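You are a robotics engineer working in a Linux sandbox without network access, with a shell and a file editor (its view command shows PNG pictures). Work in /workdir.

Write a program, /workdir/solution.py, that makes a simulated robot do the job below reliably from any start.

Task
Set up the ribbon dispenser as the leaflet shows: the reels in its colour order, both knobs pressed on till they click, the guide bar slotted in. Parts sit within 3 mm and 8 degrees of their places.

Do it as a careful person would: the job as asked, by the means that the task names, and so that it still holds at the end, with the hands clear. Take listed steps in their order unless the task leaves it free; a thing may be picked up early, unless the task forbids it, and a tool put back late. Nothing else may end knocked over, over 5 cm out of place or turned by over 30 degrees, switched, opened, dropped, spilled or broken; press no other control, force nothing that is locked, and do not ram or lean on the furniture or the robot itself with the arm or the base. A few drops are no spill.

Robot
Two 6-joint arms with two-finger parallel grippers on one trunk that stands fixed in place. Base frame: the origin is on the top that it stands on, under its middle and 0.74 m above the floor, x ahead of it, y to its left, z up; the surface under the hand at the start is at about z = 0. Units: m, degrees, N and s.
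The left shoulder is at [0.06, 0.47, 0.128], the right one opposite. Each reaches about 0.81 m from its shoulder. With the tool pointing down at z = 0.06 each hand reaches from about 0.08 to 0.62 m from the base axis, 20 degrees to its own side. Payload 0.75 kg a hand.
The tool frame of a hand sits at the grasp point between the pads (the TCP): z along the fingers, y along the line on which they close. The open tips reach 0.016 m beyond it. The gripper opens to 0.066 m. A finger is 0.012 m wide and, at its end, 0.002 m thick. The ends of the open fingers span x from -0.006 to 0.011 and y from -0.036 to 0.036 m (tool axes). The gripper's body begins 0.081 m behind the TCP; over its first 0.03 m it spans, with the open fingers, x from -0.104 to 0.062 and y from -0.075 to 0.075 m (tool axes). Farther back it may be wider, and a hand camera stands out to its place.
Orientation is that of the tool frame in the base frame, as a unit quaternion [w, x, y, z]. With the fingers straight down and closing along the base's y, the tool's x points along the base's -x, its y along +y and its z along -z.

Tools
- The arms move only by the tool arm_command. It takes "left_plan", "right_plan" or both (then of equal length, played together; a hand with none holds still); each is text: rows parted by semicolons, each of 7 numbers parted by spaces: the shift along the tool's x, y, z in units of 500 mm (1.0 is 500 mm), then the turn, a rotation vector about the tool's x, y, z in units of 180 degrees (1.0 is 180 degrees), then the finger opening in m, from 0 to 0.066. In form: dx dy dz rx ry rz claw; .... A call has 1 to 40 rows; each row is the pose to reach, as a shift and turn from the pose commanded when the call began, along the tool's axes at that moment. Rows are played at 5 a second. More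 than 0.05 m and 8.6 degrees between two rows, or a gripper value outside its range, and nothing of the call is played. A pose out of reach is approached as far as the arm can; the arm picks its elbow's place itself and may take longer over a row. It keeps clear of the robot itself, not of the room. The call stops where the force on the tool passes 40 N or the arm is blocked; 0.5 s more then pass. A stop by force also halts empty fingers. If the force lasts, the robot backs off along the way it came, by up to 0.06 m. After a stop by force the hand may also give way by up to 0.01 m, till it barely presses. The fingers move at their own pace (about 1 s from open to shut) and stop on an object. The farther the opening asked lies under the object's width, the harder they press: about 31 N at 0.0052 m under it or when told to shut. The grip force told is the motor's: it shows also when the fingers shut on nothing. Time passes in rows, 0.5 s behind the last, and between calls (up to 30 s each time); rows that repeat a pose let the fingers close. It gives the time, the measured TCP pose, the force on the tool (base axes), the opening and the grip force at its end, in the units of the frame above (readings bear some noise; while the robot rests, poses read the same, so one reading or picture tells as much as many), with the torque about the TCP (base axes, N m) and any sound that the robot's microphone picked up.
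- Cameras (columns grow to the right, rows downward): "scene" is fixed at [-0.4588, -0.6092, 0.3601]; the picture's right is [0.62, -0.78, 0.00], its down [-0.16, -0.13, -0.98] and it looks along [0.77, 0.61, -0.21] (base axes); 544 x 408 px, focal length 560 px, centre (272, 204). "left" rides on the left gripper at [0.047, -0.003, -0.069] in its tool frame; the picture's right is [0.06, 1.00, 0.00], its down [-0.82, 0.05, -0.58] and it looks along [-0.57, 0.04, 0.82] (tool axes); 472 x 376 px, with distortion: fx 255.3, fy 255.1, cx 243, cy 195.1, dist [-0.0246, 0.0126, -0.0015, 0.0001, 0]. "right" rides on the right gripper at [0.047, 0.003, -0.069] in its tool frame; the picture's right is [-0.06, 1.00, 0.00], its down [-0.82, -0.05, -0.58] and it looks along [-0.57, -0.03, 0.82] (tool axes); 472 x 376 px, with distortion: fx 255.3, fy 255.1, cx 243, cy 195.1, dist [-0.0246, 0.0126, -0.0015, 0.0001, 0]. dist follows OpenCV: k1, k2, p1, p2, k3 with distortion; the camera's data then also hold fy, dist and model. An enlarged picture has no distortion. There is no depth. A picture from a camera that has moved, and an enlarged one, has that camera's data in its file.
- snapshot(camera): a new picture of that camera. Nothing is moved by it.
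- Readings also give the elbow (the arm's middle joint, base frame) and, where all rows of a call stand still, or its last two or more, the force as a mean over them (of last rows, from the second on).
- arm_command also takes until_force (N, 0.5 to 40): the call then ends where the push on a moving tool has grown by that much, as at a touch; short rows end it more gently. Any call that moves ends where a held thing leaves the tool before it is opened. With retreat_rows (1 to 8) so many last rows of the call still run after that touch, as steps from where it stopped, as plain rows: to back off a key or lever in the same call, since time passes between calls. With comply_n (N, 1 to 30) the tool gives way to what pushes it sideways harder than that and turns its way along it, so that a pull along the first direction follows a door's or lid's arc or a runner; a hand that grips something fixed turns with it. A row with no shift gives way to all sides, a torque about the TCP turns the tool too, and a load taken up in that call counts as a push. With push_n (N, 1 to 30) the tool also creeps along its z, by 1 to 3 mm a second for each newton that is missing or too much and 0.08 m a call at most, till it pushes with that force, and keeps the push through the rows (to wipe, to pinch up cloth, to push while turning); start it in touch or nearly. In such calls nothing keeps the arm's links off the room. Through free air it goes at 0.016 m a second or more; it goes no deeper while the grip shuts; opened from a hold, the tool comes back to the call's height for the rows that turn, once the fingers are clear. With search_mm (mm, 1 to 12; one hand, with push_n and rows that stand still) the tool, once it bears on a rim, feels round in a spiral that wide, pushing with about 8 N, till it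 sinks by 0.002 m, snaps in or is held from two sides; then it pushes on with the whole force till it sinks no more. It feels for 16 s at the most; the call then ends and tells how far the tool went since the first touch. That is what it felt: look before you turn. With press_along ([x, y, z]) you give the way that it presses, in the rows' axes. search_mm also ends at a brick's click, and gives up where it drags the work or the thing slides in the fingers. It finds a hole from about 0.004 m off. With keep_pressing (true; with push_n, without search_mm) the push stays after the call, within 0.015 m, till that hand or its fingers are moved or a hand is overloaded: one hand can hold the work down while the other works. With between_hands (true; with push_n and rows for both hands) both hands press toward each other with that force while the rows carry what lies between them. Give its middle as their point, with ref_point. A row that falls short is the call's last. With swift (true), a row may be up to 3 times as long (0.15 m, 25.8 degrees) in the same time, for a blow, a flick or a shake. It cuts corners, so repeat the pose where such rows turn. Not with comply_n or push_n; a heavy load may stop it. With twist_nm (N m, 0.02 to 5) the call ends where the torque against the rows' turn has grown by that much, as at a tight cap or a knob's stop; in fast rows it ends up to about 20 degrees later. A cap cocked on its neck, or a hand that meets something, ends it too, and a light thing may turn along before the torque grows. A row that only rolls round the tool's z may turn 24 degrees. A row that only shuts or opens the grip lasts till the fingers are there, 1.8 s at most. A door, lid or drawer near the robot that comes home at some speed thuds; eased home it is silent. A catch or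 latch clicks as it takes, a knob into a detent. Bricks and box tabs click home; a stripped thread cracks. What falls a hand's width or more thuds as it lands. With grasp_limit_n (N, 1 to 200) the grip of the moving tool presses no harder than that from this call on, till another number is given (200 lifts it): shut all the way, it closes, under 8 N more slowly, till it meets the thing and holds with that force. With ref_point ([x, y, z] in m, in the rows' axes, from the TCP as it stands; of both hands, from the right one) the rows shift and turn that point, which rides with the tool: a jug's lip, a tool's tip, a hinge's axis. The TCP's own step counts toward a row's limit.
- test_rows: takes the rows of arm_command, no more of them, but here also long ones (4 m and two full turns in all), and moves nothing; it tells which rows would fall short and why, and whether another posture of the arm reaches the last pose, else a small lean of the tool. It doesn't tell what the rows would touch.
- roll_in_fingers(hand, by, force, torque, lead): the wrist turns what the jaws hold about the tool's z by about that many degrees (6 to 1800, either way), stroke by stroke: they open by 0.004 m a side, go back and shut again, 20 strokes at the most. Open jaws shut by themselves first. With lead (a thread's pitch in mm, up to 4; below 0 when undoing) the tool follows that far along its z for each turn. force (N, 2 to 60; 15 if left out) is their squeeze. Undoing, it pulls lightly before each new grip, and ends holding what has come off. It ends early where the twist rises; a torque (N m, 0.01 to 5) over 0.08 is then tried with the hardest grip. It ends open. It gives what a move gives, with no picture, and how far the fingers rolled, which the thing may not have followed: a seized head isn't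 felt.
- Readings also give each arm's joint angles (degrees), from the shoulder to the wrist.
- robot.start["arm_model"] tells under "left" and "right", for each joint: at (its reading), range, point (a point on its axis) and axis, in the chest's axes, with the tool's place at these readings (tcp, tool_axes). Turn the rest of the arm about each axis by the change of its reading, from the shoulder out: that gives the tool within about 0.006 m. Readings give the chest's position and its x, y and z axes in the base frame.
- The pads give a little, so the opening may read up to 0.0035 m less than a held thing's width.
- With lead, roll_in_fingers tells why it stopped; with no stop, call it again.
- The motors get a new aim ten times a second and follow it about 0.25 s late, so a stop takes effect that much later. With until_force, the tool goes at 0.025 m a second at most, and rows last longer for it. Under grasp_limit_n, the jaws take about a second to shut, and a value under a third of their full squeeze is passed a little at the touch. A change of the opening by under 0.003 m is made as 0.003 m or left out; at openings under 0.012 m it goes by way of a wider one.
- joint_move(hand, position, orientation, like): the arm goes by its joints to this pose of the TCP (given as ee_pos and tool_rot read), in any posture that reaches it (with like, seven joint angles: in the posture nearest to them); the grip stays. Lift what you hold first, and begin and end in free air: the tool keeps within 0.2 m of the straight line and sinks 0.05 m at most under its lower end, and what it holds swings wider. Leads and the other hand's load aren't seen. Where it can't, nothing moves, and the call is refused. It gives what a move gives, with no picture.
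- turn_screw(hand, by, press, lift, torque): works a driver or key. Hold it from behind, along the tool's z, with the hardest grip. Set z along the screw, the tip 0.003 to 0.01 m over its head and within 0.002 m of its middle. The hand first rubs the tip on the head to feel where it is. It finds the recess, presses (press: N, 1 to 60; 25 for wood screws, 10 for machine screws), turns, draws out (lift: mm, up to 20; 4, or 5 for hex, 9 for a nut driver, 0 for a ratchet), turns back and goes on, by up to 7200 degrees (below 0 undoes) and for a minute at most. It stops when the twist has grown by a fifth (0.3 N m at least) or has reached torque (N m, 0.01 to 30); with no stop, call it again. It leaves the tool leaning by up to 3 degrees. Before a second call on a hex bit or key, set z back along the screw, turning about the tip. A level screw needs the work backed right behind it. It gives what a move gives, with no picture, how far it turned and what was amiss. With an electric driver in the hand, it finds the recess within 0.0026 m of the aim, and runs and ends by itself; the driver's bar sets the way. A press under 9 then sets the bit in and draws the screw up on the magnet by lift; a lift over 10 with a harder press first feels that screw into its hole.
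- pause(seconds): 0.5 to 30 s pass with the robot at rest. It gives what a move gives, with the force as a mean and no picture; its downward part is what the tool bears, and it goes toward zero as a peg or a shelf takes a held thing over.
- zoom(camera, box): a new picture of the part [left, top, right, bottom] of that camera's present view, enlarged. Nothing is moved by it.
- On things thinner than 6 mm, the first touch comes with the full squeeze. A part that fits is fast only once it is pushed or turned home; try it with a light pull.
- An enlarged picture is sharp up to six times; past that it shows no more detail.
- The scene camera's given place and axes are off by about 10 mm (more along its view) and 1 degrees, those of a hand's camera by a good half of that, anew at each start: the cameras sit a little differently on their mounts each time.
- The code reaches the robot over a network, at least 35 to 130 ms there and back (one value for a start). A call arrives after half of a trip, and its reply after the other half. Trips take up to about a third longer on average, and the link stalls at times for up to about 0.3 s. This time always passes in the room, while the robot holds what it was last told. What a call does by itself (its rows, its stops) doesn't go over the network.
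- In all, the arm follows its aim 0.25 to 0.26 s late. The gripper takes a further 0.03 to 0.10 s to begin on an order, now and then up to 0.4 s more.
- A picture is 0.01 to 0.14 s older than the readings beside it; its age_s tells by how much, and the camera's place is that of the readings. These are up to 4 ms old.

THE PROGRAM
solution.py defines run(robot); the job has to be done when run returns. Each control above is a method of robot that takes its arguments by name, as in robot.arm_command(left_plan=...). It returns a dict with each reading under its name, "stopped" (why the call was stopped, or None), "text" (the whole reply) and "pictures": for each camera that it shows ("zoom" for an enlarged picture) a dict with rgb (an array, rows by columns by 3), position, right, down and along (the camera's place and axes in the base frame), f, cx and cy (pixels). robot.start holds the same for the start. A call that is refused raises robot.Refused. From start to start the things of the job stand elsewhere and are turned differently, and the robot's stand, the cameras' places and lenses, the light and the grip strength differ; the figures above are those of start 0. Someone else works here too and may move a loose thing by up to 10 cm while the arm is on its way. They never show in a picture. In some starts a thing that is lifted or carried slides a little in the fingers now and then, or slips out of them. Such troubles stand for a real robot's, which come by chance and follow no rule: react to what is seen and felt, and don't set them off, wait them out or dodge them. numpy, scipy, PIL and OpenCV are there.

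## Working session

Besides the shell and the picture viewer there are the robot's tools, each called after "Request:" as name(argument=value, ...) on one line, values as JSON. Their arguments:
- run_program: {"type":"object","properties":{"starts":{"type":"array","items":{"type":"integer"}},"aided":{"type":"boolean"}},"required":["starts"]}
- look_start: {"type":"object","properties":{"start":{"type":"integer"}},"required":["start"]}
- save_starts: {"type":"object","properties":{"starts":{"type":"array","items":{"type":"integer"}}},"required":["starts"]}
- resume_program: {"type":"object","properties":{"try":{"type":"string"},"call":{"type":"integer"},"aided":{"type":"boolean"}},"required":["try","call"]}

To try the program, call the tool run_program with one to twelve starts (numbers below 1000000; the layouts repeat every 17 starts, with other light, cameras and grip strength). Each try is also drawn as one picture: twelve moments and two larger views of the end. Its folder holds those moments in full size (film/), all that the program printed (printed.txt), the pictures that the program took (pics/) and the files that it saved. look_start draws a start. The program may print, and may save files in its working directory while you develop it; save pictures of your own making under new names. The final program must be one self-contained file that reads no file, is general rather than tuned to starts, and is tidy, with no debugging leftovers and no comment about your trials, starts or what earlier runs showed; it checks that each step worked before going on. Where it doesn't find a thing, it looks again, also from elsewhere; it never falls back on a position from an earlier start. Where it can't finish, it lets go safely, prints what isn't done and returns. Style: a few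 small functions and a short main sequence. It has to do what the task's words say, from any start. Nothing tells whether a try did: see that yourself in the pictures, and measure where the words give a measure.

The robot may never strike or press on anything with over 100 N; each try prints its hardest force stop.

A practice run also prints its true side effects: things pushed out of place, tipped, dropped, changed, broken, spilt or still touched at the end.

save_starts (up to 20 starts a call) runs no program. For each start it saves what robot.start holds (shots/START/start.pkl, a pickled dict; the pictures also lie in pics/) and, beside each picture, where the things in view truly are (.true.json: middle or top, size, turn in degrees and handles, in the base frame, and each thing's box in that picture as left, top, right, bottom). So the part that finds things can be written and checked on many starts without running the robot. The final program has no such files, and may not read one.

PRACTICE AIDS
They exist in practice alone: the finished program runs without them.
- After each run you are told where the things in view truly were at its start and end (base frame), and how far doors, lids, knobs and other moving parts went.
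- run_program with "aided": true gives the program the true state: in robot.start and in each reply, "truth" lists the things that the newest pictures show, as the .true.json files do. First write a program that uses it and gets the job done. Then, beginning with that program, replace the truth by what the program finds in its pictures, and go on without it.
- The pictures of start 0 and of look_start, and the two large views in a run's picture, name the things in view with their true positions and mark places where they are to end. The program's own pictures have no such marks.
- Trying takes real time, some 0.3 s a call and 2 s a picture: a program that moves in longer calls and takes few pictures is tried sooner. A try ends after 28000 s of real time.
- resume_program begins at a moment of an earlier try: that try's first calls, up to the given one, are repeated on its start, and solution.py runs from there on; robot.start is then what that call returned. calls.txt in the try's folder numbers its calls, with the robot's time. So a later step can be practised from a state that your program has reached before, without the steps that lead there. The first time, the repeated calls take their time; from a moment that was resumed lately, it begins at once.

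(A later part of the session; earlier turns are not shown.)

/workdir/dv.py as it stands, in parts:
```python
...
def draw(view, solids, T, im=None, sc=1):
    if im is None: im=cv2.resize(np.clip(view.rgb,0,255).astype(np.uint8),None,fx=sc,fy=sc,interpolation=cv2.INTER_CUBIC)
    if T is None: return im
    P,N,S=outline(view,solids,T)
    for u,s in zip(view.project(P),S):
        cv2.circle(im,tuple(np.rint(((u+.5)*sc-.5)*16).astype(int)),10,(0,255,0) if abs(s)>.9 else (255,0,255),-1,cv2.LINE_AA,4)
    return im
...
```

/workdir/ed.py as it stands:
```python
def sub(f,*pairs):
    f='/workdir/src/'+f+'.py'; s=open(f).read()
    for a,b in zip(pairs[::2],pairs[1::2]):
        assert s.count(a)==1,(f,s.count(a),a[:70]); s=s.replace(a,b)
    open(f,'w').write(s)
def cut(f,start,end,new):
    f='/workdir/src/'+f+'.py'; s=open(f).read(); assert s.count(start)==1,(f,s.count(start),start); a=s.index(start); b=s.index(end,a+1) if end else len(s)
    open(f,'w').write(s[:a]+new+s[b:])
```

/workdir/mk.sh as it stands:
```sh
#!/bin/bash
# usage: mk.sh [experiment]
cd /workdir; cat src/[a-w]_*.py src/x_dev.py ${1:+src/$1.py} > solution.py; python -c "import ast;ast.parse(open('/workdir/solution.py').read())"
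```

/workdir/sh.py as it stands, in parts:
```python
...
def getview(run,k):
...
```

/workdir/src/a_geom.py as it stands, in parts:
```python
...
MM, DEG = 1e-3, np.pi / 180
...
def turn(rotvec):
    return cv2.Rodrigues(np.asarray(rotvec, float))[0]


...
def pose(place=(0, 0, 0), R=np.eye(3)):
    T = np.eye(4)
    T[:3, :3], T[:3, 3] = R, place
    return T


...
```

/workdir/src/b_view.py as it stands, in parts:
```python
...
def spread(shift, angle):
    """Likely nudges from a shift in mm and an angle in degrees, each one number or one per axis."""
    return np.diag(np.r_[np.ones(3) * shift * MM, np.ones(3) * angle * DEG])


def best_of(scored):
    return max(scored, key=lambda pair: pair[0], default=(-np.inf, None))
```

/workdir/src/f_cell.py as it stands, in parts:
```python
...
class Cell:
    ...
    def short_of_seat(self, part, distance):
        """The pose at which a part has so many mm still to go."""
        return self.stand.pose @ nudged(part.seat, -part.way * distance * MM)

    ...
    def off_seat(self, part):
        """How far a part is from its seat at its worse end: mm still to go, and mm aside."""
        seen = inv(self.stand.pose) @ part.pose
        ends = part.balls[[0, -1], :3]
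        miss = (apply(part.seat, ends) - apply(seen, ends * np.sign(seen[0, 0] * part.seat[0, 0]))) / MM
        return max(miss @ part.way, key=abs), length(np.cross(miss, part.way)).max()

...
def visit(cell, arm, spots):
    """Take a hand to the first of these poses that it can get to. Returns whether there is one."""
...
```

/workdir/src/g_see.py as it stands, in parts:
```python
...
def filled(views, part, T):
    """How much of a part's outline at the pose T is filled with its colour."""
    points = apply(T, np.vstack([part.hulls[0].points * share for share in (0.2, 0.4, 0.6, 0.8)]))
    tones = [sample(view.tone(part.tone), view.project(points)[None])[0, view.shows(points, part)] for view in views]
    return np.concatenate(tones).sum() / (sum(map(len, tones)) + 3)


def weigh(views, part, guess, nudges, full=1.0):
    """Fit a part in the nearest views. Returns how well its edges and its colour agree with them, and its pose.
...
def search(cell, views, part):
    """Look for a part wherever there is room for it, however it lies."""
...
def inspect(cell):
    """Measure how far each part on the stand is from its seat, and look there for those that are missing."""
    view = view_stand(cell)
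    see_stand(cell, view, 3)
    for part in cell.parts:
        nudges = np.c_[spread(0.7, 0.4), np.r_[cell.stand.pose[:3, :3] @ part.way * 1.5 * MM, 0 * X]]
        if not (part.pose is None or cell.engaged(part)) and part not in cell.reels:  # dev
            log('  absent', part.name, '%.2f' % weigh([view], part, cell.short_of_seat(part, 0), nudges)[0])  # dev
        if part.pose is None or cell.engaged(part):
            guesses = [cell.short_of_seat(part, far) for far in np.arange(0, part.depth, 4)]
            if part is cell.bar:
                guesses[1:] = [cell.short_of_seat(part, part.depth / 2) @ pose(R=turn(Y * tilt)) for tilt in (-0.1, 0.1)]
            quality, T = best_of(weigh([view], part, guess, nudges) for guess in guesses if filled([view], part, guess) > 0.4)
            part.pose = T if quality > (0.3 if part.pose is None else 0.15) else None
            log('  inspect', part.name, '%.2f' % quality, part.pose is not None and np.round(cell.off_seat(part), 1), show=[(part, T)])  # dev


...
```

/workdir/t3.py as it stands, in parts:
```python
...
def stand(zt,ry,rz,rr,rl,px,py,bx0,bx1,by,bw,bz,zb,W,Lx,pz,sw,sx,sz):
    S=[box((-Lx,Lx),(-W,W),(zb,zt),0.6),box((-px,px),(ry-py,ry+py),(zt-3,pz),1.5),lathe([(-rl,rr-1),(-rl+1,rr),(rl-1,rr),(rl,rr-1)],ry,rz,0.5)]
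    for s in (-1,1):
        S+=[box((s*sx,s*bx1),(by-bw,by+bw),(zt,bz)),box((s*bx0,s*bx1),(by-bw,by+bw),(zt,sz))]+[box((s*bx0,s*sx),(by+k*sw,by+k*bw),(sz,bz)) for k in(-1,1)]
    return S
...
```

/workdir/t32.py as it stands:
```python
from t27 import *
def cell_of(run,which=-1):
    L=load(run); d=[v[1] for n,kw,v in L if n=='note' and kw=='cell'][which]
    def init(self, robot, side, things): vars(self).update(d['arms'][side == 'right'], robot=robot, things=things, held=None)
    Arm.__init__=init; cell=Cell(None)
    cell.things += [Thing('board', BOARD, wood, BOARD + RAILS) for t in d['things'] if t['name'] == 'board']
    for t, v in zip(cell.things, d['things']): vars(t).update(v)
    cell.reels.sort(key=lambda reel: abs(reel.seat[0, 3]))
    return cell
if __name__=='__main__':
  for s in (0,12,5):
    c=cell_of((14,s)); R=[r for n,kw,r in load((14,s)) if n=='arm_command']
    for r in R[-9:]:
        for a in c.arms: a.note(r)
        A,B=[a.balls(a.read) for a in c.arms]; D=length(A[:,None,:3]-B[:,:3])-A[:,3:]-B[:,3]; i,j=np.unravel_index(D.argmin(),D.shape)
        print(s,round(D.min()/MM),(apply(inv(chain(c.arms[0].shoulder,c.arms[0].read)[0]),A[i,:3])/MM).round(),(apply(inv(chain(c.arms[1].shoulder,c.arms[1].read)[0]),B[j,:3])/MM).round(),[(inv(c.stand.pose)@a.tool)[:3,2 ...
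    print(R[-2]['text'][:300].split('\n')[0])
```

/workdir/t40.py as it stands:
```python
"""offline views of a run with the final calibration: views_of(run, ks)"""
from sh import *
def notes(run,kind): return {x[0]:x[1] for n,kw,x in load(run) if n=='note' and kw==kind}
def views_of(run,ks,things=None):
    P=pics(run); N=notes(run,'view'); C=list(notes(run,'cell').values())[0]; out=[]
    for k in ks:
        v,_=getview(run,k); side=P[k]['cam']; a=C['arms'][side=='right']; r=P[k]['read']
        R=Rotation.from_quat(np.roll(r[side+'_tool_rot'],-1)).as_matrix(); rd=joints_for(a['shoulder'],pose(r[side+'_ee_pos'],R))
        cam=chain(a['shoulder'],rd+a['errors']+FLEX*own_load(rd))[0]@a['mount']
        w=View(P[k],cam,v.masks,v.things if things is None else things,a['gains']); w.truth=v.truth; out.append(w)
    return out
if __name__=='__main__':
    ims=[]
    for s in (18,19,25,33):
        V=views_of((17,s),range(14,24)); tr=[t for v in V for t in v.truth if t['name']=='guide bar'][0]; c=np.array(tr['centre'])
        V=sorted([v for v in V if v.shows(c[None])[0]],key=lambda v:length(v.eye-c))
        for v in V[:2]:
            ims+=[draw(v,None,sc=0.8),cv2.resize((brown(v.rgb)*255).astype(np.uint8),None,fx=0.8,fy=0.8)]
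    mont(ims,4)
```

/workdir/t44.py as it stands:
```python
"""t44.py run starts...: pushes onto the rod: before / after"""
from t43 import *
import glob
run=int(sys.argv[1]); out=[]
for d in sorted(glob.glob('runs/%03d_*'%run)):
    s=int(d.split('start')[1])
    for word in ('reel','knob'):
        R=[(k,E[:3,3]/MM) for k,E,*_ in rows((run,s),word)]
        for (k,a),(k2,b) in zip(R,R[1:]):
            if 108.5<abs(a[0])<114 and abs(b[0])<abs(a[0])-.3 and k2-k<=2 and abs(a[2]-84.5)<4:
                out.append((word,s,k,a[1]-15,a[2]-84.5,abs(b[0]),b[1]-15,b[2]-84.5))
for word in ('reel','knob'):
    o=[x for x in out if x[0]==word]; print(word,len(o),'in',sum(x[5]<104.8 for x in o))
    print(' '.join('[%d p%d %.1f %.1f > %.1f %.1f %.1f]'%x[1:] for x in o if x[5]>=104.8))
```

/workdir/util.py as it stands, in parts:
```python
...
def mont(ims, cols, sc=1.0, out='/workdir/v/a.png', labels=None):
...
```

```bash
cd /workdir && cat > t46.py <<'E'
from t40 import *
from t32 import cell_of
import time,dv
for s in (18,19,20,23,24,25,26,28,30,33):
    run=(17,s); c=cell_of(run,0); c.bar.pose=None
    for k in c.knobs: k.pose=None
    V=views_of(run,range(14,24),c.things); tr=[t for v in V for t in v.truth if t['name']=='guide bar'][0]; t0=time.time()
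    q,T=search(c,V,c.bar); print(s,'%.2f'%q,((T[:3,3]-tr['centre'])/MM).round(),T[2,:3],round(np.arctan2(T[1,0],T[0,0])/DEG-tr['yaw'])%180,'%.1fs'%(time.time()-t0))
E
python t46.py 2>&1 | head -30; grep -n "guide bar" runs/017_start{19,20,23,24,26}/log.txt | grep -v 'absent guide bar 0.0' | cut -c10-130 | head -40
```

```text
18 0.42 [0. 1. 2.] [0.0034 0.0001 1.    ] 0 5.9s
19 0.59 [ 7.  3. -1.] [ 0.0151 -0.      0.9999] 0 5.2s
20 0.61 [-1. -2. -0.] [0.0032 0.     1.    ] 0 0.6s
23 0.51 [-3.  2. -1.] [-0.0099  0.0002  1.    ] 0 5.1s
24 0.50 [2. 1. 1.] [0.0026 0.0001 1.    ] 0 5.6s
25 0.50 [ 0. -0.  1.] [0.0165 0.0003 0.9999] 179 5.4s
26 0.46 [-8. -0.  1.] [-0.0003  0.      1.    ] 179 4.6s
28 0.63 [ 0. -0. -0.] [-0.0017 -0.      1.    ] 0 0.6s
30 0.35 [-5.  3.  1.] [0.001 0.    1.   ] 0 4.9s
33 0.37 [ 4. -1.  7.] [-0.0498  0.0007  0.9988] 0 5.4s
start19/log.txt:9:  76s c49 p23 found guide bar 0.13 [ 0.292  0.253  0.025  0.032 -0.162  0.986]
start19/log.txt:62: 172s c109 p55   inspect guide bar 0.05 False
start19/log.txt:108: 216s c148 p73   inspect guide bar 0.03 False
start19/log.txt:155: 257s c185 p91   inspect guide bar 0.03 False
start19/log.txt:178: 279s c208 p103   inspect guide bar 0.05 False
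start19/log.txt:259: 358s c283 p137   inspect guide bar 0.03 False
start19/log.txt:302: 397s c326 p162   inspect guide bar 0.06 False
start19/log.txt:351: 437s c363 p179   inspect guide bar 0.04 False
start19/log.txt:390: 474s c403 p202   inspect guide bar 0.06 False
start19/log.txt:429: 517s c444 p225   inspect guide bar 0.04 False
start19/log.txt:450: 550s c464 p225 TROUBLE the guide bar has not been found
start19/log.txt:460: 602s c506 p247   inspect guide bar 0.06 False
start19/log.txt:461: 602s c506 p247 found guide bar 0.21 [ 0.498 -0.061  0.07   0.161  0.978 -0.129]
start19/log.txt:462: 626s c509 p248 found guide bar 0.23 [ 0.49  -0.066  0.084  0.016  0.996  0.087]
start19/log.txt:463: 626s c509 p248 move guide bar right cost 4.3 pitch 10 False
start19/log.txt:465: 630s c511 p249 TROUBLE the guide bar is not where it was
start19/log.txt:476: 661s c537 p261 found guide bar 0.72 [ 0.256 -0.254  0.025  0.027  0.999  0.021]
start19/log.txt:477: 674s c540 p262 move guide bar right cost 2.2 pitch 0 False
start19/log.txt:571: 730s c603 p289   inspect guide bar 0.33 [0.6 0.2]
start20/log.txt:10:  80s c51 p23 found guide bar 0.41 [ 0.286 -0.269  0.029 -0.073  0.997  0.002]
start20/log.txt:443: 608s c462 p213 move guide bar right cost 4.7 pitch 10 [0.1   0.08  0.013]
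start20/log.txt:454: 638s c481 p218 move guide bar left cost 1.5 pitch 0 False
start20/log.txt:518: 677s c526 p238 TROUBLE the guide bar does not sit in the fingers
start23/log.txt:9:  78s c51 p24 found guide bar 0.45 [ 0.3   -0.301  0.032 -0.122  0.987  0.107]
start23/log.txt:430: 598s c481 p237 move guide bar right cost 4.8 pitch 10 [0.1   0.08  0.013]
start23/log.txt:432: 602s c483 p238 TROUBLE the guide bar is not where it was
start23/log.txt:443: 639s c511 p251 move guide bar right cost 4.8 pitch 10 [0.1   0.08  0.013]
start23/log.txt:452: 666s c528 p256 move guide bar left cost 1.7 pitch 0 False
start23/log.txt:515: 705s c571 p276   inspect guide bar 0.52 [20.8  1.5]
start23/log.txt:517: 710s c573 p277 move guide bar left cost 2.2 pitch 0 False
start23/log.txt:562: 745s c605 p291   inspect guide bar 0.41 [0.7 0.7]
start24/log.txt:9:  78s c49 p23 found guide bar 0.31 [ 0.246 -0.169  0.03   0.001  1.     0.008]
start24/log.txt:440: 598s c514 p273 found guide bar 0.20 [ 0.481 -0.061  0.066  0.263  0.959 -0.108]
start24/log.txt:441: 598s c514 p273 move guide bar right cost 4.3 pitch 10 False
start24/log.txt:443: 606s c516 p274 TROUBLE the guide bar is not where it was
start24/log.txt:455: 638s c543 p286 found guide bar 0.68 [ 0.248 -0.22   0.028  0.002  1.     0.004]
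start24/log.txt:456: 648s c545 p287 move guide bar right cost 2.8 pitch 0 False
start24/log.txt:503: 681s c577 p301   inspect guide bar 0.42 [0.6 0.3]
start26/log.txt:9:  78s c48 p23 found guide bar 0.09 [ 0.326 -0.184  0.048  0.274 -0.48   0.834]
start26/log.txt:53: 156s c88 p41   inspect guide bar -inf False
```

```bash
cd /workdir && grep -n "inspect guide bar 0.[2-9]" runs/017_start26/log.txt; cat > t47.py <<'E'
from t40 import *
from t32 import cell_of
ims=[]
for s,k in ((19,289),(23,276),(23,291),(24,301),(19,225),(24,269)):
    run=(17,s); c=cell_of(run,0); v,S=getview(run,k)
    if not S: continue
    c.stand.pose=[T for t,T in S if t.name=='stand'][0]; part=c.bar; v.things=[t for t in v.things if 'bar' not in t.name]
    for t in v.things:
        if t.name=='stand': t.pose=c.stand.pose
    nudges = np.c_[spread(0.7, 0.4), np.r_[c.stand.pose[:3, :3] @ part.way * 1.5 * MM, 0 * X]]
    G=[c.short_of_seat(part,0)]+[c.short_of_seat(part, part.depth / 2) @ pose(R=turn(Y * tilt)) for tilt in (-0.1, 0.1)]+[c.short_of_seat(part,10),c.short_of_seat(part,20)]
    R=[weigh([v],part,g,nudges) for g in G]; out=[]
    for (q,T),g in zip(R,G): part.pose=T; out.append('%.2f f%.2f %s'%(q,filled([v],part,g),np.round(c.off_seat(part),1)))
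    print(s,k,*out,sep=' | '); ims.append(draw(v,part,best_of(R)[1]))
mont(ims,3)
E
python t47.py 2>&1 | head -30
```

```text
553: 818s c670 p338   inspect guide bar 0.47 [19.1  1.4]
618: 868s c717 p359   inspect guide bar 0.45 [18.6  0.6]
683: 917s c764 p380   inspect guide bar 0.48 [18.4  0.8]
762:1000s c837 p414   inspect guide bar 0.49 [18.5  0.8]
827:1050s c884 p435   inspect guide bar 0.45 [19.1  0.9]
892:1098s c931 p456   inspect guide bar 0.44 [0.8 0.4]
19 | 289 | 0.49 f0.89 [0.6 0.2] | 0.18 f0.88 [16.5  2. ] | 0.23 f0.90 [15.8  2.4] | 0.46 f0.89 [5.  1.7] | 0.13 f0.86 [21.6  0.9]
23 | 276 | 0.13 f0.79 [-1.5  1.3] | 0.17 f0.80 [19.2  2.8] | 0.61 f0.88 [20.4  1.6] | 0.59 f0.85 [12.7  3.4] | 0.27 f0.84 [18.3  3. ]
23 | 291 | 0.50 f0.85 [0.7 0.7] | 0.26 f0.85 [16.6  2.6] | 0.13 f0.83 [17.2  0.8] | 0.49 f0.83 [4.5 1.6] | 0.10 f0.74 [23.4  1.2]
24 | 301 | 0.54 f0.88 [0.6 0.3] | 0.18 f0.86 [15.9  2.6] | 0.23 f0.88 [17.4  1. ] | 0.52 f0.87 [5.1 1.7] | 0.10 f0.81 [23.4  1.4]
19 | 225 | 0.03 f0.48 [-1.5  0.5] | 0.03 f0.55 [17.3  0.8] | 0.02 f0.56 [18.6  0.7] | 0.04 f0.57 [10.7  0.2] | 0.04 f0.62 [20.6  1.4]
24 | 269 | 0.02 f0.39 [3.1 1.5] | 0.02 f0.42 [17.8  0.9] | 0.02 f0.44 [19.6  1. ] | 0.03 f0.45 [11.   0.6] | 0.03 f0.51 [19.8  0.9]
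```

View /workdir/v/a.png

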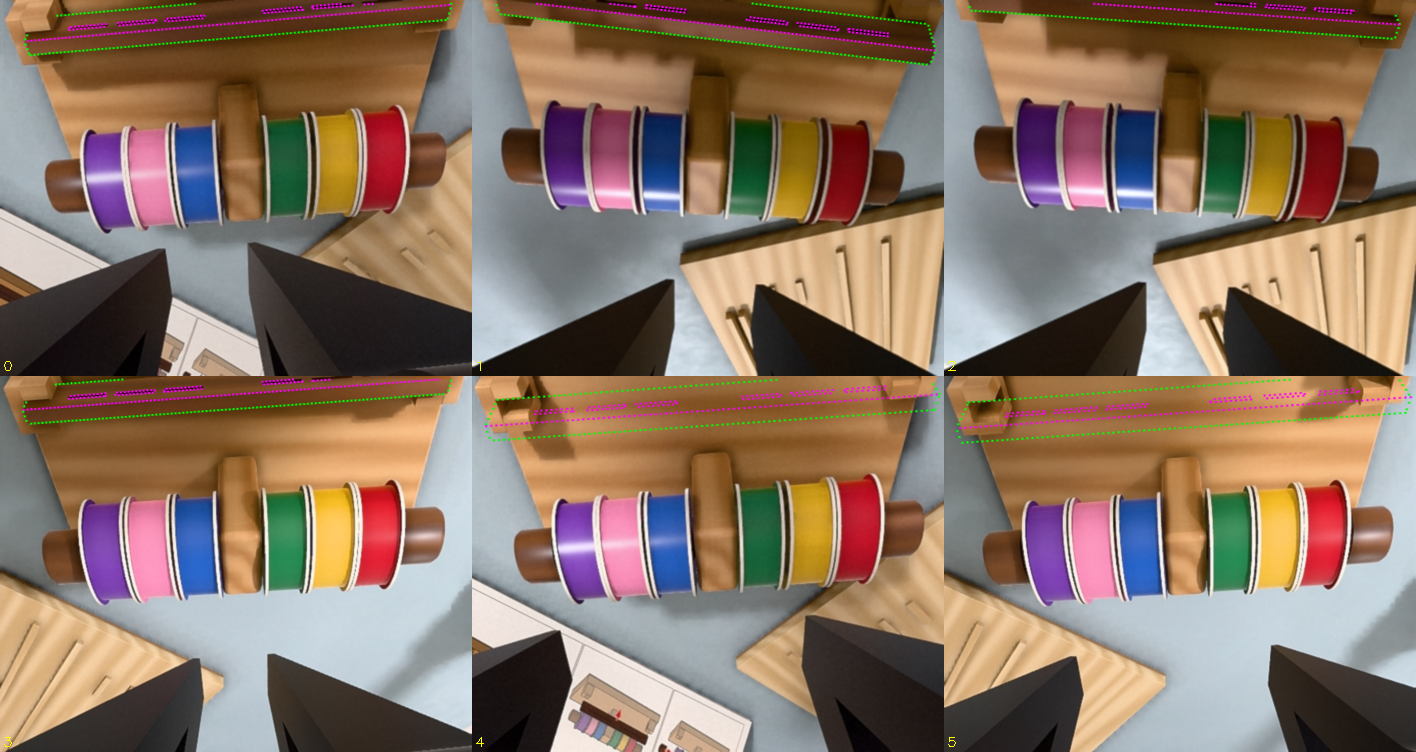

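```bash
cd /workdir && python - <<'E'
from ed import *
sub('g_see',"quality > (0.3 if part.pose is None else 0.15)","quality > (0.15 if part.round and part.pose is not None else 0.3)")
E
./mk.sh
```

```text
(no output)
```

Request:
run_program(starts=[35,36,37,38,39,43,44,46,48,49], aided=true)

```text
start 35: the program ran to its end; ended at 1026 s after 780 calls; force stops 0; side effects: none; picture: runs/018_start35/film.png
truly, at the start (base frame, m): dispenser stand middle [0.296, 0.065, 0.051], turned 174.0 degrees; ribbon reel middle [0.39, 0.402, 0.042], turned -51.0 degrees; ribbon reel middle [0.243, -0.304, 0.042], turned -34.0 degrees; ribbon reel middle [0.25, 0.406, 0.042], turned -180.0 degrees; ribbon reel middle [0.253, -0.137, 0.042], turned 65.0 degrees; ribbon reel middle [0.428, 0.295, 0.011], turned -115.0 degrees; ribbon reel middle [0.411, -0.146, 0.021], turned -170.0 degrees; guide bar middle [0.195, -0.27, 0.028], turned -90.0 degrees; end knob middle [0.24, 0.256, 0.029], turned -11.0 degrees; end knob middle [0.25, -0.201, 0.029], turned 180.0 degrees; reel and bar board middle [0.275, -0.27, 0.013], turned -90.0 degrees; ribbon dispenser leaflet middle [0.529, -0.006, 0.133], turned -90.0 degrees; reel board middle [0.277, 0.32, 0.01], turned -101.0 degrees
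truly, at the end (base frame, m): dispenser stand middle [0.293, 0.061, 0.051], turned 175.0 degrees; ribbon reel middle [0.361, 0.04, 0.083], turned -5.0 degrees; ribbon reel middle [0.339, 0.042, 0.083], turned -5.0 degrees; ribbon reel middle [0.315, 0.044, 0.083], turned 175.0 degrees; ribbon reel middle [0.269, 0.048, 0.083], turned -5.0 degrees; ribbon reel middle [0.246, 0.05, 0.083], turned -5.0 degrees; ribbon reel middle [0.222, 0.052, 0.083], turned 175.0 degrees; guide bar middle [0.195, -0.27, 0.028], turned -90.0 degrees; end knob middle [0.198, 0.055, 0.084], turned 85.0 degrees; end knob middle [0.386, 0.038, 0.084], turned 85.0 degrees; reel and bar board middle [0.275, -0.27, 0.013], turned -90.0 degrees; reel board middle [0.274, 0.321, 0.01], turned -102.0 degrees
Trying again: no grip on the guide bar
Trying again: no grip on the guide bar
Trying again: no grip on the guide bar
Trying again: no grip on the guide bar
Trying again: no grip on the guide bar
Trying again: no grip on the guide bar
Trying again: no grip on the guide bar
Trying again: no grip on the guide bar
Trying again: no grip on the guide bar
Trying again: no grip on the guide bar
Trying again: no grip on the guide bar
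Trying again: no grip on the guide bar
Not done: no grip on the guide bar; the guide bar is not in its place

start 36: the program ran to its end; ended at 996 s after 822 calls; force stops 0; side effects: none; picture: runs/018_start36/film.png
truly, at the start (base frame, m): dispenser stand middle [0.286, 0.023, 0.051], turned -46.0 degrees; ribbon reel middle [0.293, 0.413, 0.042], turned -75.0 degrees; ribbon reel middle [0.311, -0.328, 0.042], turned -62.0 degrees; ribbon reel middle [0.452, 0.209, 0.011], turned 149.0 degrees; ribbon reel middle [0.315, -0.569, 0.027], turned 172.0 degrees; ribbon reel middle [0.416, 0.379, 0.042], turned 180.0 degrees; ribbon reel middle [0.424, -0.288, 0.042], turned 34.0 degrees; guide bar middle [0.249, -0.257, 0.028], turned -92.0 degrees; end knob middle [0.286, 0.238, 0.029], turned -1.0 degrees; end knob middle [0.307, -0.19, 0.029], turned 177.0 degrees; ribbon dispenser leaflet middle [0.575, 0.042, 0.133], turned -91.0 degrees; reel and bar board middle [0.329, -0.261, 0.013], turned -92.0 degrees; reel board middle [0.312, 0.307, 0.01], turned -91.0 degrees
truly, at the end (base frame, m): dispenser stand middle [0.287, 0.024, 0.051], turned -45.0 degrees; ribbon reel middle [0.248, 0.085, 0.083], turned -45.0 degrees; ribbon reel middle [0.265, 0.068, 0.083], turned 135.0 degrees; ribbon reel middle [0.281, 0.051, 0.083], turned -45.0 degrees; ribbon reel middle [0.313, 0.019, 0.083], turned -45.0 degrees; ribbon reel middle [0.331, 0.001, 0.083], turned -45.0 degrees; ribbon reel middle [0.346, -0.014, 0.083], turned -45.0 degrees; guide bar middle [0.248, -0.258, 0.028], turned -92.0 degrees; end knob middle [0.231, 0.102, 0.084], turned -135.0 degrees; end knob middle [0.364, -0.032, 0.084], turned 45.0 degrees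; reel and bar board middle [0.328, -0.261, 0.013], turned -92.0 degrees; reel board middle [0.312, 0.307, 0.01], turned -91.0 degrees
Trying again: no grip on the guide bar
Trying again: no grip on the guide bar
Trying again: no grip on the guide bar
Trying again: no grip on the guide bar
Trying again: no grip on the guide bar
Trying again: no grip on the guide bar
Trying again: no grip on the guide bar
Trying again: no grip on the guide bar
Trying again: no grip on the guide bar
Trying again: no grip on the guide bar
Trying again: no grip on the guide bar
Trying again: no grip on the guide bar
Not done: no grip on the guide bar; the guide bar is not in its place

start 37: the program ran to its end; ended at 989 s after 791 calls; force stops 0; side effects: none; picture: runs/018_start37/film.png
truly, at the start (base frame, m): dispenser stand middle [0.291, 0.003, 0.051], turned 170.0 degrees; ribbon reel middle [0.414, 0.421, 0.011], turned 36.0 degrees; ribbon reel middle [0.477, -0.413, 0.042], turned 32.0 degrees; ribbon reel middle [0.349, 0.343, 0.042], turned -12.0 degrees; ribbon reel middle [0.373, -0.345, 0.042], turned -179.0 degrees; ribbon reel middle [0.459, 0.243, 0.042], turned 39.0 degrees; ribbon reel middle [0.498, -0.208, 0.024], turned 45.0 degrees; guide bar middle [0.29, -0.306, 0.028], turned -86.0 degrees; end knob middle [0.338, 0.182, 0.029], turned -2.0 degrees; end knob middle [0.34, -0.232, 0.029], turned -176.0 degrees; reel and bar board middle [0.37, -0.299, 0.013], turned -86.0 degrees; reel board middle [0.365, 0.251, 0.01], turned -92.0 degrees; ribbon dispenser leaflet middle [0.613, 0.011, 0.133], turned -92.0 degrees
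truly, at the end (base frame, m): dispenser stand middle [0.29, 0.002, 0.051], turned 170.0 degrees; ribbon reel middle [0.356, -0.025, 0.083], turned 170.0 degrees; ribbon reel middle [0.333, -0.021, 0.083], turned -10.0 degrees; ribbon reel middle [0.311, -0.017, 0.083], turned -10.0 degrees; ribbon reel middle [0.265, -0.008, 0.083], turned 170.0 degrees; ribbon reel middle [0.242, -0.004, 0.083], turned -10.0 degrees; ribbon reel middle [0.219, 0.0, 0.083], turned -10.0 degrees; guide bar middle [0.29, -0.306, 0.028], turned -86.0 degrees; end knob middle [0.195, 0.004, 0.084], turned -100.0 degrees; end knob middle [0.381, -0.029, 0.084], turned 80.0 degrees; reel and bar board middle [0.37, -0.299, 0.013], turned -86.0 degrees; reel board middle [0.365, 0.251, 0.01], turned -92.0 degrees
Trying again: no grip on the guide bar
Trying again: no grip on the guide bar
Trying again: no grip on the guide bar
Trying again: no grip on the guide bar
Trying again: no grip on the guide bar
Trying again: no grip on the guide bar
Trying again: no grip on the guide bar
Trying again: no grip on the guide bar
Trying again: no grip on the guide bar
Trying again: no grip on the guide bar
Trying again: no grip on the guide bar
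Trying again: no grip on the guide bar
Not done: no grip on the guide bar; the guide bar is not in its place

start 38: the program ran to its end; ended at 1180 s after 850 calls; force stops 0; side effects: none; picture: runs/018_start38/film.png
truly, at the start (base frame, m): dispenser stand middle [0.288, 0.023, 0.051], turned 111.0 degrees; ribbon reel middle [0.282, 0.433, 0.042], turned 133.0 degrees; ribbon reel middle [0.383, -0.326, 0.042], turned 96.0 degrees; ribbon reel middle [0.451, 0.229, 0.011], turned -44.0 degrees; ribbon reel middle [0.462, -0.242, 0.011], turned -48.0 degrees; ribbon reel middle [0.468, 0.375, 0.011], turned 141.0 degrees; ribbon reel middle [0.446, -0.192, 0.011], turned 85.0 degrees; guide bar middle [0.223, -0.283, 0.028], turned -94.0 degrees; end knob middle [0.284, 0.261, 0.029], turned -5.0 degrees; end knob middle [0.283, -0.217, 0.029], turned 176.0 degrees; ribbon dispenser leaflet middle [0.571, 0.031, 0.133], turned -91.0 degrees; reel and bar board middle [0.303, -0.288, 0.013], turned -94.0 degrees; reel board middle [0.314, 0.328, 0.01], turned -95.0 degrees
truly, at the end (base frame, m): dispenser stand middle [0.289, 0.022, 0.051], turned 111.0 degrees; ribbon reel middle [0.3, -0.049, 0.083], turned 111.0 degrees; ribbon reel middle [0.291, -0.026, 0.083], turned 111.0 degrees; ribbon reel middle [0.283, -0.006, 0.083], turned 111.0 degrees; ribbon reel middle [0.266, 0.039, 0.083], turned 111.0 degrees; ribbon reel middle [0.258, 0.06, 0.083], turned 111.0 degrees; ribbon reel middle [0.249, 0.083, 0.083], turned 111.0 degrees; guide bar middle [0.223, -0.283, 0.028], turned -94.0 degrees; end knob middle [0.241, 0.105, 0.084], turned 21.0 degrees; end knob middle [0.309, -0.072, 0.084], turned -159.0 degrees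; reel and bar board middle [0.302, -0.288, 0.013], turned -94.0 degrees; reel board middle [0.313, 0.328, 0.01], turned -95.0 degrees
Trying again: no grip on the guide bar
Trying again: no grip on the guide bar
Trying again: no grip on the guide bar
Trying again: no grip on the guide bar
Trying again: no grip on the guide bar
Trying again: no grip on the guide bar
Trying again: no grip on the guide bar
Trying again: no grip on the guide bar
Trying again: no grip on the guide bar
Trying again: no grip on the guide bar
Trying again: no grip on the guide bar
Trying again: no grip on the guide bar
Not done: no grip on the guide bar; the guide bar is not in its place

start 39: the program ran to its end; ended at 723 s after 414 calls; force stops 0; side effects: none; picture: runs/018_start39/film.png
truly, at the start (base frame, m): dispenser stand middle [0.253, -0.005, 0.051], turned 26.0 degrees; ribbon reel middle [0.383, 0.297, 0.044], turned 27.0 degrees; ribbon reel middle [0.4, -0.285, 0.042], turned -1.0 degrees; ribbon reel middle [0.295, 0.395, 0.042], turned -124.0 degrees; ribbon reel middle [0.349, -0.401, 0.042], turned 88.0 degrees; ribbon reel middle [0.419, 0.224, 0.042], turned 159.0 degrees; ribbon reel middle [0.317, -0.314, 0.042], turned -178.0 degrees; guide bar middle [0.227, -0.288, 0.028], turned -92.0 degrees; end knob middle [0.307, 0.23, 0.029], turned -5.0 degrees; end knob middle [0.284, -0.22, 0.029], turned 178.0 degrees; reel and bar board middle [0.307, -0.291, 0.013], turned -92.0 degrees; reel board middle [0.338, 0.297, 0.01], turned -95.0 degrees; ribbon dispenser leaflet middle [0.58, -0.001, 0.133], turned -90.0 degrees
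truly, at the end (base frame, m): dispenser stand middle [0.253, -0.005, 0.051], turned 26.0 degrees; ribbon reel middle [0.383, 0.297, 0.044], turned 27.0 degrees; ribbon reel middle [0.4, -0.285, 0.042], turned -1.0 degrees; ribbon reel middle [0.295, 0.395, 0.042], turned -124.0 degrees; ribbon reel middle [0.349, -0.401, 0.042], turned 88.0 degrees; ribbon reel middle [0.419, 0.224, 0.042], turned 159.0 degrees; ribbon reel middle [0.317, -0.314, 0.042], turned -178.0 degrees; guide bar middle [0.227, -0.288, 0.028], turned -92.0 degrees; end knob middle [0.307, 0.23, 0.029], turned -5.0 degrees; end knob middle [0.284, -0.22, 0.029], turned 178.0 degrees; reel board middle [0.338, 0.297, 0.01], turned -95.0 degrees; reel and bar board middle [0.307, -0.291, 0.013], turned -92.0 degrees
Trying again: the green reel is not where it was
Trying again: the green reel is not where it was
Trying again: the green reel is not where it was
Trying again: the green reel is not where it was
Trying again: the green reel is not where it was
Trying again: the green reel is not where it was
Trying again: the green reel is not where it was
Trying again: the green reel is not where it was
Trying again: the green reel is not where it was
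Trying again: the green reel is not where it was
Trying again: the green reel is not where it was
Trying again: the green reel is not where it was
Not done: the green reel is not where it was; the green reel is not in its place; the blue reel is not in its place; the yellow reel is not in its place; the pink reel is not in its place; the red reel is not in its place; the purple reel is not in its place; the knob is not in its place; the knob is not in its place; the guide bar is not in its place; the knobs have not both clicked

start 43: the program ran to its end; ended at 1141 s after 818 calls; force stops 0; side effects: none; picture: runs/018_start43/film.png
truly, at the start (base frame, m): dispenser stand middle [0.333, 0.063, 0.051], turned -52.0 degrees; ribbon reel middle [0.423, 0.491, 0.042], turned 111.0 degrees; ribbon reel middle [0.443, -0.314, 0.042], turned -18.0 degrees; ribbon reel middle [0.336, -0.342, 0.042], turned 177.0 degrees; ribbon reel middle [0.46, 0.361, 0.042], turned -164.0 degrees; ribbon reel middle [0.455, -0.144, 0.042], turned 126.0 degrees; guide bar middle [0.269, -0.234, 0.028], turned -99.0 degrees; end knob middle [0.338, 0.305, 0.029], turned 11.0 degrees; end knob middle [0.335, -0.174, 0.029], turned 171.0 degrees; reel and bar board middle [0.348, -0.247, 0.013], turned -99.0 degrees; ribbon dispenser leaflet middle [0.622, 0.065, 0.133], turned -90.0 degrees; reel board middle [0.349, 0.378, 0.01], turned -79.0 degrees
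truly, at the end (base frame, m): dispenser stand middle [0.332, 0.062, 0.051], turned -53.0 degrees; ribbon reel middle [0.301, 0.126, 0.083], turned -53.0 degrees; ribbon reel middle [0.315, 0.108, 0.083], turned 127.0 degrees; ribbon reel middle [0.329, 0.09, 0.083], turned -53.0 degrees; ribbon reel middle [0.358, 0.052, 0.083], turned -53.0 degrees; ribbon reel middle [0.372, 0.034, 0.083], turned 127.0 degrees; ribbon reel middle [0.387, 0.014, 0.083], turned 127.0 degrees; guide bar middle [0.269, -0.234, 0.028], turned -99.0 degrees; end knob middle [0.287, 0.146, 0.084], turned -143.0 degrees; end knob middle [0.401, -0.005, 0.084], turned 37.0 degrees; reel board middle [0.349, 0.378, 0.01], turned -79.0 degrees; reel and bar board middle [0.348, -0.247, 0.013], turned -99.0 degrees
Trying again: no grip on the guide bar
Trying again: no grip on the guide bar
Trying again: no grip on the guide bar
Trying again: no grip on the guide bar
Trying again: no grip on the guide bar
Trying again: no grip on the guide bar
Trying again: no grip on the guide bar
Trying again: no grip on the guide bar
Trying again: no grip on the guide bar
Trying again: no grip on the guide bar
Trying again: no grip on the guide bar
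Trying again: no grip on the guide bar
Not done: no grip on the guide bar; the guide bar is not in its place

start 44: the program ran to its end; ended at 1069 s after 845 calls; force stops 0; side effects: none; picture: runs/018_start44/film.png
truly, at the start (base frame, m): dispenser stand middle [0.277, 0.101, 0.051], turned 9.0 degrees; ribbon reel middle [0.296, 0.431, 0.042], turned 32.0 degrees; ribbon reel middle [0.313, -0.252, 0.042], turned 169.0 degrees; ribbon reel middle [0.397, 0.193, 0.023], turned -159.0 degrees; ribbon reel middle [0.413, -0.156, 0.042], turned -37.0 degrees; ribbon reel middle [0.395, 0.53, 0.011], turned -76.0 degrees; ribbon reel middle [0.439, -0.301, 0.042], turned -58.0 degrees; guide bar middle [0.238, -0.203, 0.028], turned -80.0 degrees; end knob middle [0.304, 0.28, 0.029], turned 5.0 degrees; end knob middle [0.281, -0.125, 0.029], turned -170.0 degrees; ribbon dispenser leaflet middle [0.566, 0.038, 0.133], turned -89.0 degrees; reel and bar board middle [0.317, -0.19, 0.013], turned -80.0 degrees; reel board middle [0.322, 0.352, 0.01], turned -85.0 degrees
truly, at the end (base frame, m): dispenser stand middle [0.275, 0.103, 0.051], turned 10.0 degrees; ribbon reel middle [0.204, 0.105, 0.083], turned -170.0 degrees; ribbon reel middle [0.226, 0.109, 0.083], turned 10.0 degrees; ribbon reel middle [0.249, 0.113, 0.083], turned 10.0 degrees; ribbon reel middle [0.295, 0.122, 0.083], turned -170.0 degrees; ribbon reel middle [0.317, 0.126, 0.083], turned -170.0 degrees; ribbon reel middle [0.341, 0.13, 0.083], turned -170.0 degrees; guide bar middle [0.237, -0.204, 0.028], turned -80.0 degrees; end knob middle [0.365, 0.134, 0.084], turned 100.0 degrees; end knob middle [0.179, 0.1, 0.084], turned 100.0 degrees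; reel board middle [0.322, 0.351, 0.01], turned -85.0 degrees; reel and bar board middle [0.316, -0.19, 0.013], turned -80.0 degrees
Trying again: no grip on the guide bar
Trying again: no grip on the guide bar
Trying again: the pink reel has not been found
Trying again: the pink reel has not been found
Trying again: no grip on the guide bar
Trying again: no grip on the guide bar
Trying again: no grip on the guide bar
Trying again: no grip on the guide bar
Trying again: no grip on the guide bar
Trying again: no grip on the guide bar
Trying again: no grip on the guide bar
Trying again: no grip on the guide bar
Not done: no grip on the guide bar; the guide bar is not in its place

start 46: the program ran to its end; ended at 1041 s after 804 calls; force stops 0; side effects: none; picture: runs/018_start46/film.png
truly, at the start (base frame, m): dispenser stand middle [0.225, 0.028, 0.051], turned 47.0 degrees; ribbon reel middle [0.416, 0.237, 0.024], turned 149.0 degrees; ribbon reel middle [0.37, -0.266, 0.042], turned -99.0 degrees; ribbon reel middle [0.384, 0.372, 0.041], turned -22.0 degrees; ribbon reel middle [0.367, -0.377, 0.042], turned -42.0 degrees; ribbon reel middle [0.246, 0.436, 0.042], turned -46.0 degrees; ribbon reel middle [0.268, -0.159, 0.042], turned 62.0 degrees; guide bar middle [0.198, -0.287, 0.028], turned -87.0 degrees; end knob middle [0.256, 0.242, 0.029], turned 1.0 degrees; end knob middle [0.25, -0.216, 0.029], turned -178.0 degrees; ribbon dispenser leaflet middle [0.525, 0.015, 0.133], turned -90.0 degrees; reel and bar board middle [0.278, -0.284, 0.013], turned -87.0 degrees; reel board middle [0.28, 0.312, 0.01], turned -89.0 degrees
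truly, at the end (base frame, m): dispenser stand middle [0.224, 0.028, 0.051], turned 47.0 degrees; ribbon reel middle [0.165, -0.014, 0.083], turned 47.0 degrees; ribbon reel middle [0.182, 0.005, 0.083], turned -133.0 degrees; ribbon reel middle [0.197, 0.021, 0.083], turned -133.0 degrees; ribbon reel middle [0.229, 0.056, 0.083], turned -133.0 degrees; ribbon reel middle [0.245, 0.073, 0.083], turned 47.0 degrees; ribbon reel middle [0.261, 0.09, 0.083], turned 47.0 degrees; guide bar middle [0.198, -0.287, 0.028], turned -87.0 degrees; end knob middle [0.278, 0.108, 0.084], turned -43.0 degrees; end knob middle [0.149, -0.031, 0.084], turned 137.0 degrees; reel and bar board middle [0.278, -0.284, 0.013], turned -87.0 degrees; reel board middle [0.279, 0.312, 0.01], turned -90.0 degrees
Trying again: no grip on the guide bar
Trying again: no grip on the guide bar
Trying again: no grip on the guide bar
Trying again: no grip on the guide bar
Trying again: no grip on the guide bar
Trying again: no grip on the guide bar
Trying again: no grip on the guide bar
Trying again: no grip on the guide bar
Trying again: no grip on the guide bar
Trying again: no grip on the guide bar
Trying again: no grip on the guide bar
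Trying again: no grip on the guide bar
Not done: no grip on the guide bar; the guide bar is not in its place

start 48: the program ran to its end; ended at 927 s after 710 calls; force stops 0; side effects: none; picture: runs/018_start48/film.png
truly, at the start (base frame, m): dispenser stand middle [0.219, 0.066, 0.051], turned -69.0 degrees; ribbon reel middle [0.428, 0.478, 0.011], turned -40.0 degrees; ribbon reel middle [0.357, -0.354, 0.042], turned 100.0 degrees; ribbon reel middle [0.229, 0.468, 0.042], turned 152.0 degrees; ribbon reel middle [0.506, -0.29, 0.027], turned 92.0 degrees; ribbon reel middle [0.239, 0.241, 0.042], turned 97.0 degrees; ribbon reel middle [0.357, -0.123, 0.042], turned 23.0 degrees; guide bar middle [0.181, -0.239, 0.028], turned -92.0 degrees; end knob middle [0.243, 0.287, 0.029], turned -2.0 degrees; end knob middle [0.239, -0.172, 0.029], turned 177.0 degrees; reel and bar board middle [0.261, -0.243, 0.013], turned -92.0 degrees; ribbon dispenser leaflet middle [0.512, 0.13, 0.133], turned -87.0 degrees; reel board middle [0.271, 0.355, 0.01], turned -92.0 degrees
truly, at the end (base frame, m): dispenser stand middle [0.22, 0.065, 0.051], turned -69.0 degrees; ribbon reel middle [0.209, 0.136, 0.083], turned 111.0 degrees; ribbon reel middle [0.217, 0.115, 0.083], turned 111.0 degrees; ribbon reel middle [0.226, 0.092, 0.083], turned 111.0 degrees; ribbon reel middle [0.242, 0.049, 0.083], turned 111.0 degrees; ribbon reel middle [0.25, 0.027, 0.083], turned 111.0 degrees; ribbon reel middle [0.258, 0.006, 0.083], turned -69.0 degrees; guide bar middle [0.181, -0.239, 0.028], turned -92.0 degrees; end knob middle [0.2, 0.159, 0.084], turned -159.0 degrees; end knob middle [0.267, -0.018, 0.084], turned -159.0 degrees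; reel board middle [0.271, 0.355, 0.01], turned -93.0 degrees; reel and bar board middle [0.261, -0.243, 0.013], turned -92.0 degrees; ribbon dispenser leaflet middle [0.512, 0.13, 0.133], turned -87.0 degrees
Trying again: the purple reel is not where it was
Trying again: no grip on the guide bar
Trying again: no grip on the guide bar
Trying again: no grip on the guide bar
Trying again: no grip on the guide bar
Trying again: no grip on the guide bar
Trying again: no grip on the guide bar
Trying again: no grip on the guide bar
Trying again: no grip on the guide bar
Trying again: no grip on the guide bar
Trying again: no grip on the guide bar
Trying again: no grip on the guide bar
Not done: no grip on the guide bar; the guide bar is not in its place

start 49: the program ran to its end; ended at 1020 s after 778 calls; force stops 0; side effects: none; picture: runs/018_start49/film.png
truly, at the start (base frame, m): dispenser stand middle [0.257, 0.053, 0.051], turned -4.0 degrees; ribbon reel middle [0.392, 0.136, 0.011], turned -86.0 degrees; ribbon reel middle [0.395, -0.125, 0.011], turned -94.0 degrees; ribbon reel middle [0.428, 0.335, 0.042], turned -105.0 degrees; ribbon reel middle [0.589, -0.359, 0.027], turned 87.0 degrees; ribbon reel middle [0.3, 0.438, 0.042], turned 132.0 degrees; ribbon reel middle [0.367, -0.31, 0.043], turned -69.0 degrees; guide bar middle [0.244, -0.31, 0.028], turned -88.0 degrees; end knob middle [0.297, 0.237, 0.029], turned 1.0 degrees; end knob middle [0.296, -0.239, 0.029], turned -178.0 degrees; ribbon dispenser leaflet middle [0.572, -0.022, 0.133], turned -92.0 degrees; reel and bar board middle [0.324, -0.307, 0.013], turned -88.0 degrees; reel board middle [0.321, 0.307, 0.01], turned -89.0 degrees
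truly, at the end (base frame, m): dispenser stand middle [0.257, 0.052, 0.051], turned -4.0 degrees; ribbon reel middle [0.189, 0.073, 0.083], turned -4.0 degrees; ribbon reel middle [0.212, 0.071, 0.083], turned -4.0 degrees; ribbon reel middle [0.235, 0.069, 0.083], turned -4.0 degrees; ribbon reel middle [0.282, 0.066, 0.083], turned -4.0 degrees; ribbon reel middle [0.304, 0.064, 0.083], turned 176.0 degrees; ribbon reel middle [0.328, 0.062, 0.083], turned 176.0 degrees; guide bar middle [0.244, -0.31, 0.028], turned -88.0 degrees; end knob middle [0.164, 0.074, 0.084], turned -94.0 degrees; end knob middle [0.352, 0.061, 0.084], turned 86.0 degrees; reel and bar board middle [0.324, -0.307, 0.013], turned -88.0 degrees; reel board middle [0.32, 0.307, 0.01], turned -90.0 degrees
Trying again: no grip on the guide bar
Trying again: no grip on the guide bar
Trying again: no grip on the guide bar
Trying again: no grip on the guide bar
Trying again: no grip on the guide bar
Trying again: no grip on the guide bar
Trying again: no grip on the guide bar
Trying again: no grip on the guide bar
Trying again: no grip on the guide bar
Trying again: no grip on the guide bar
Trying again: no grip on the guide bar
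Trying again: no grip on the guide bar
Not done: no grip on the guide bar; the guide bar is not in its place
```

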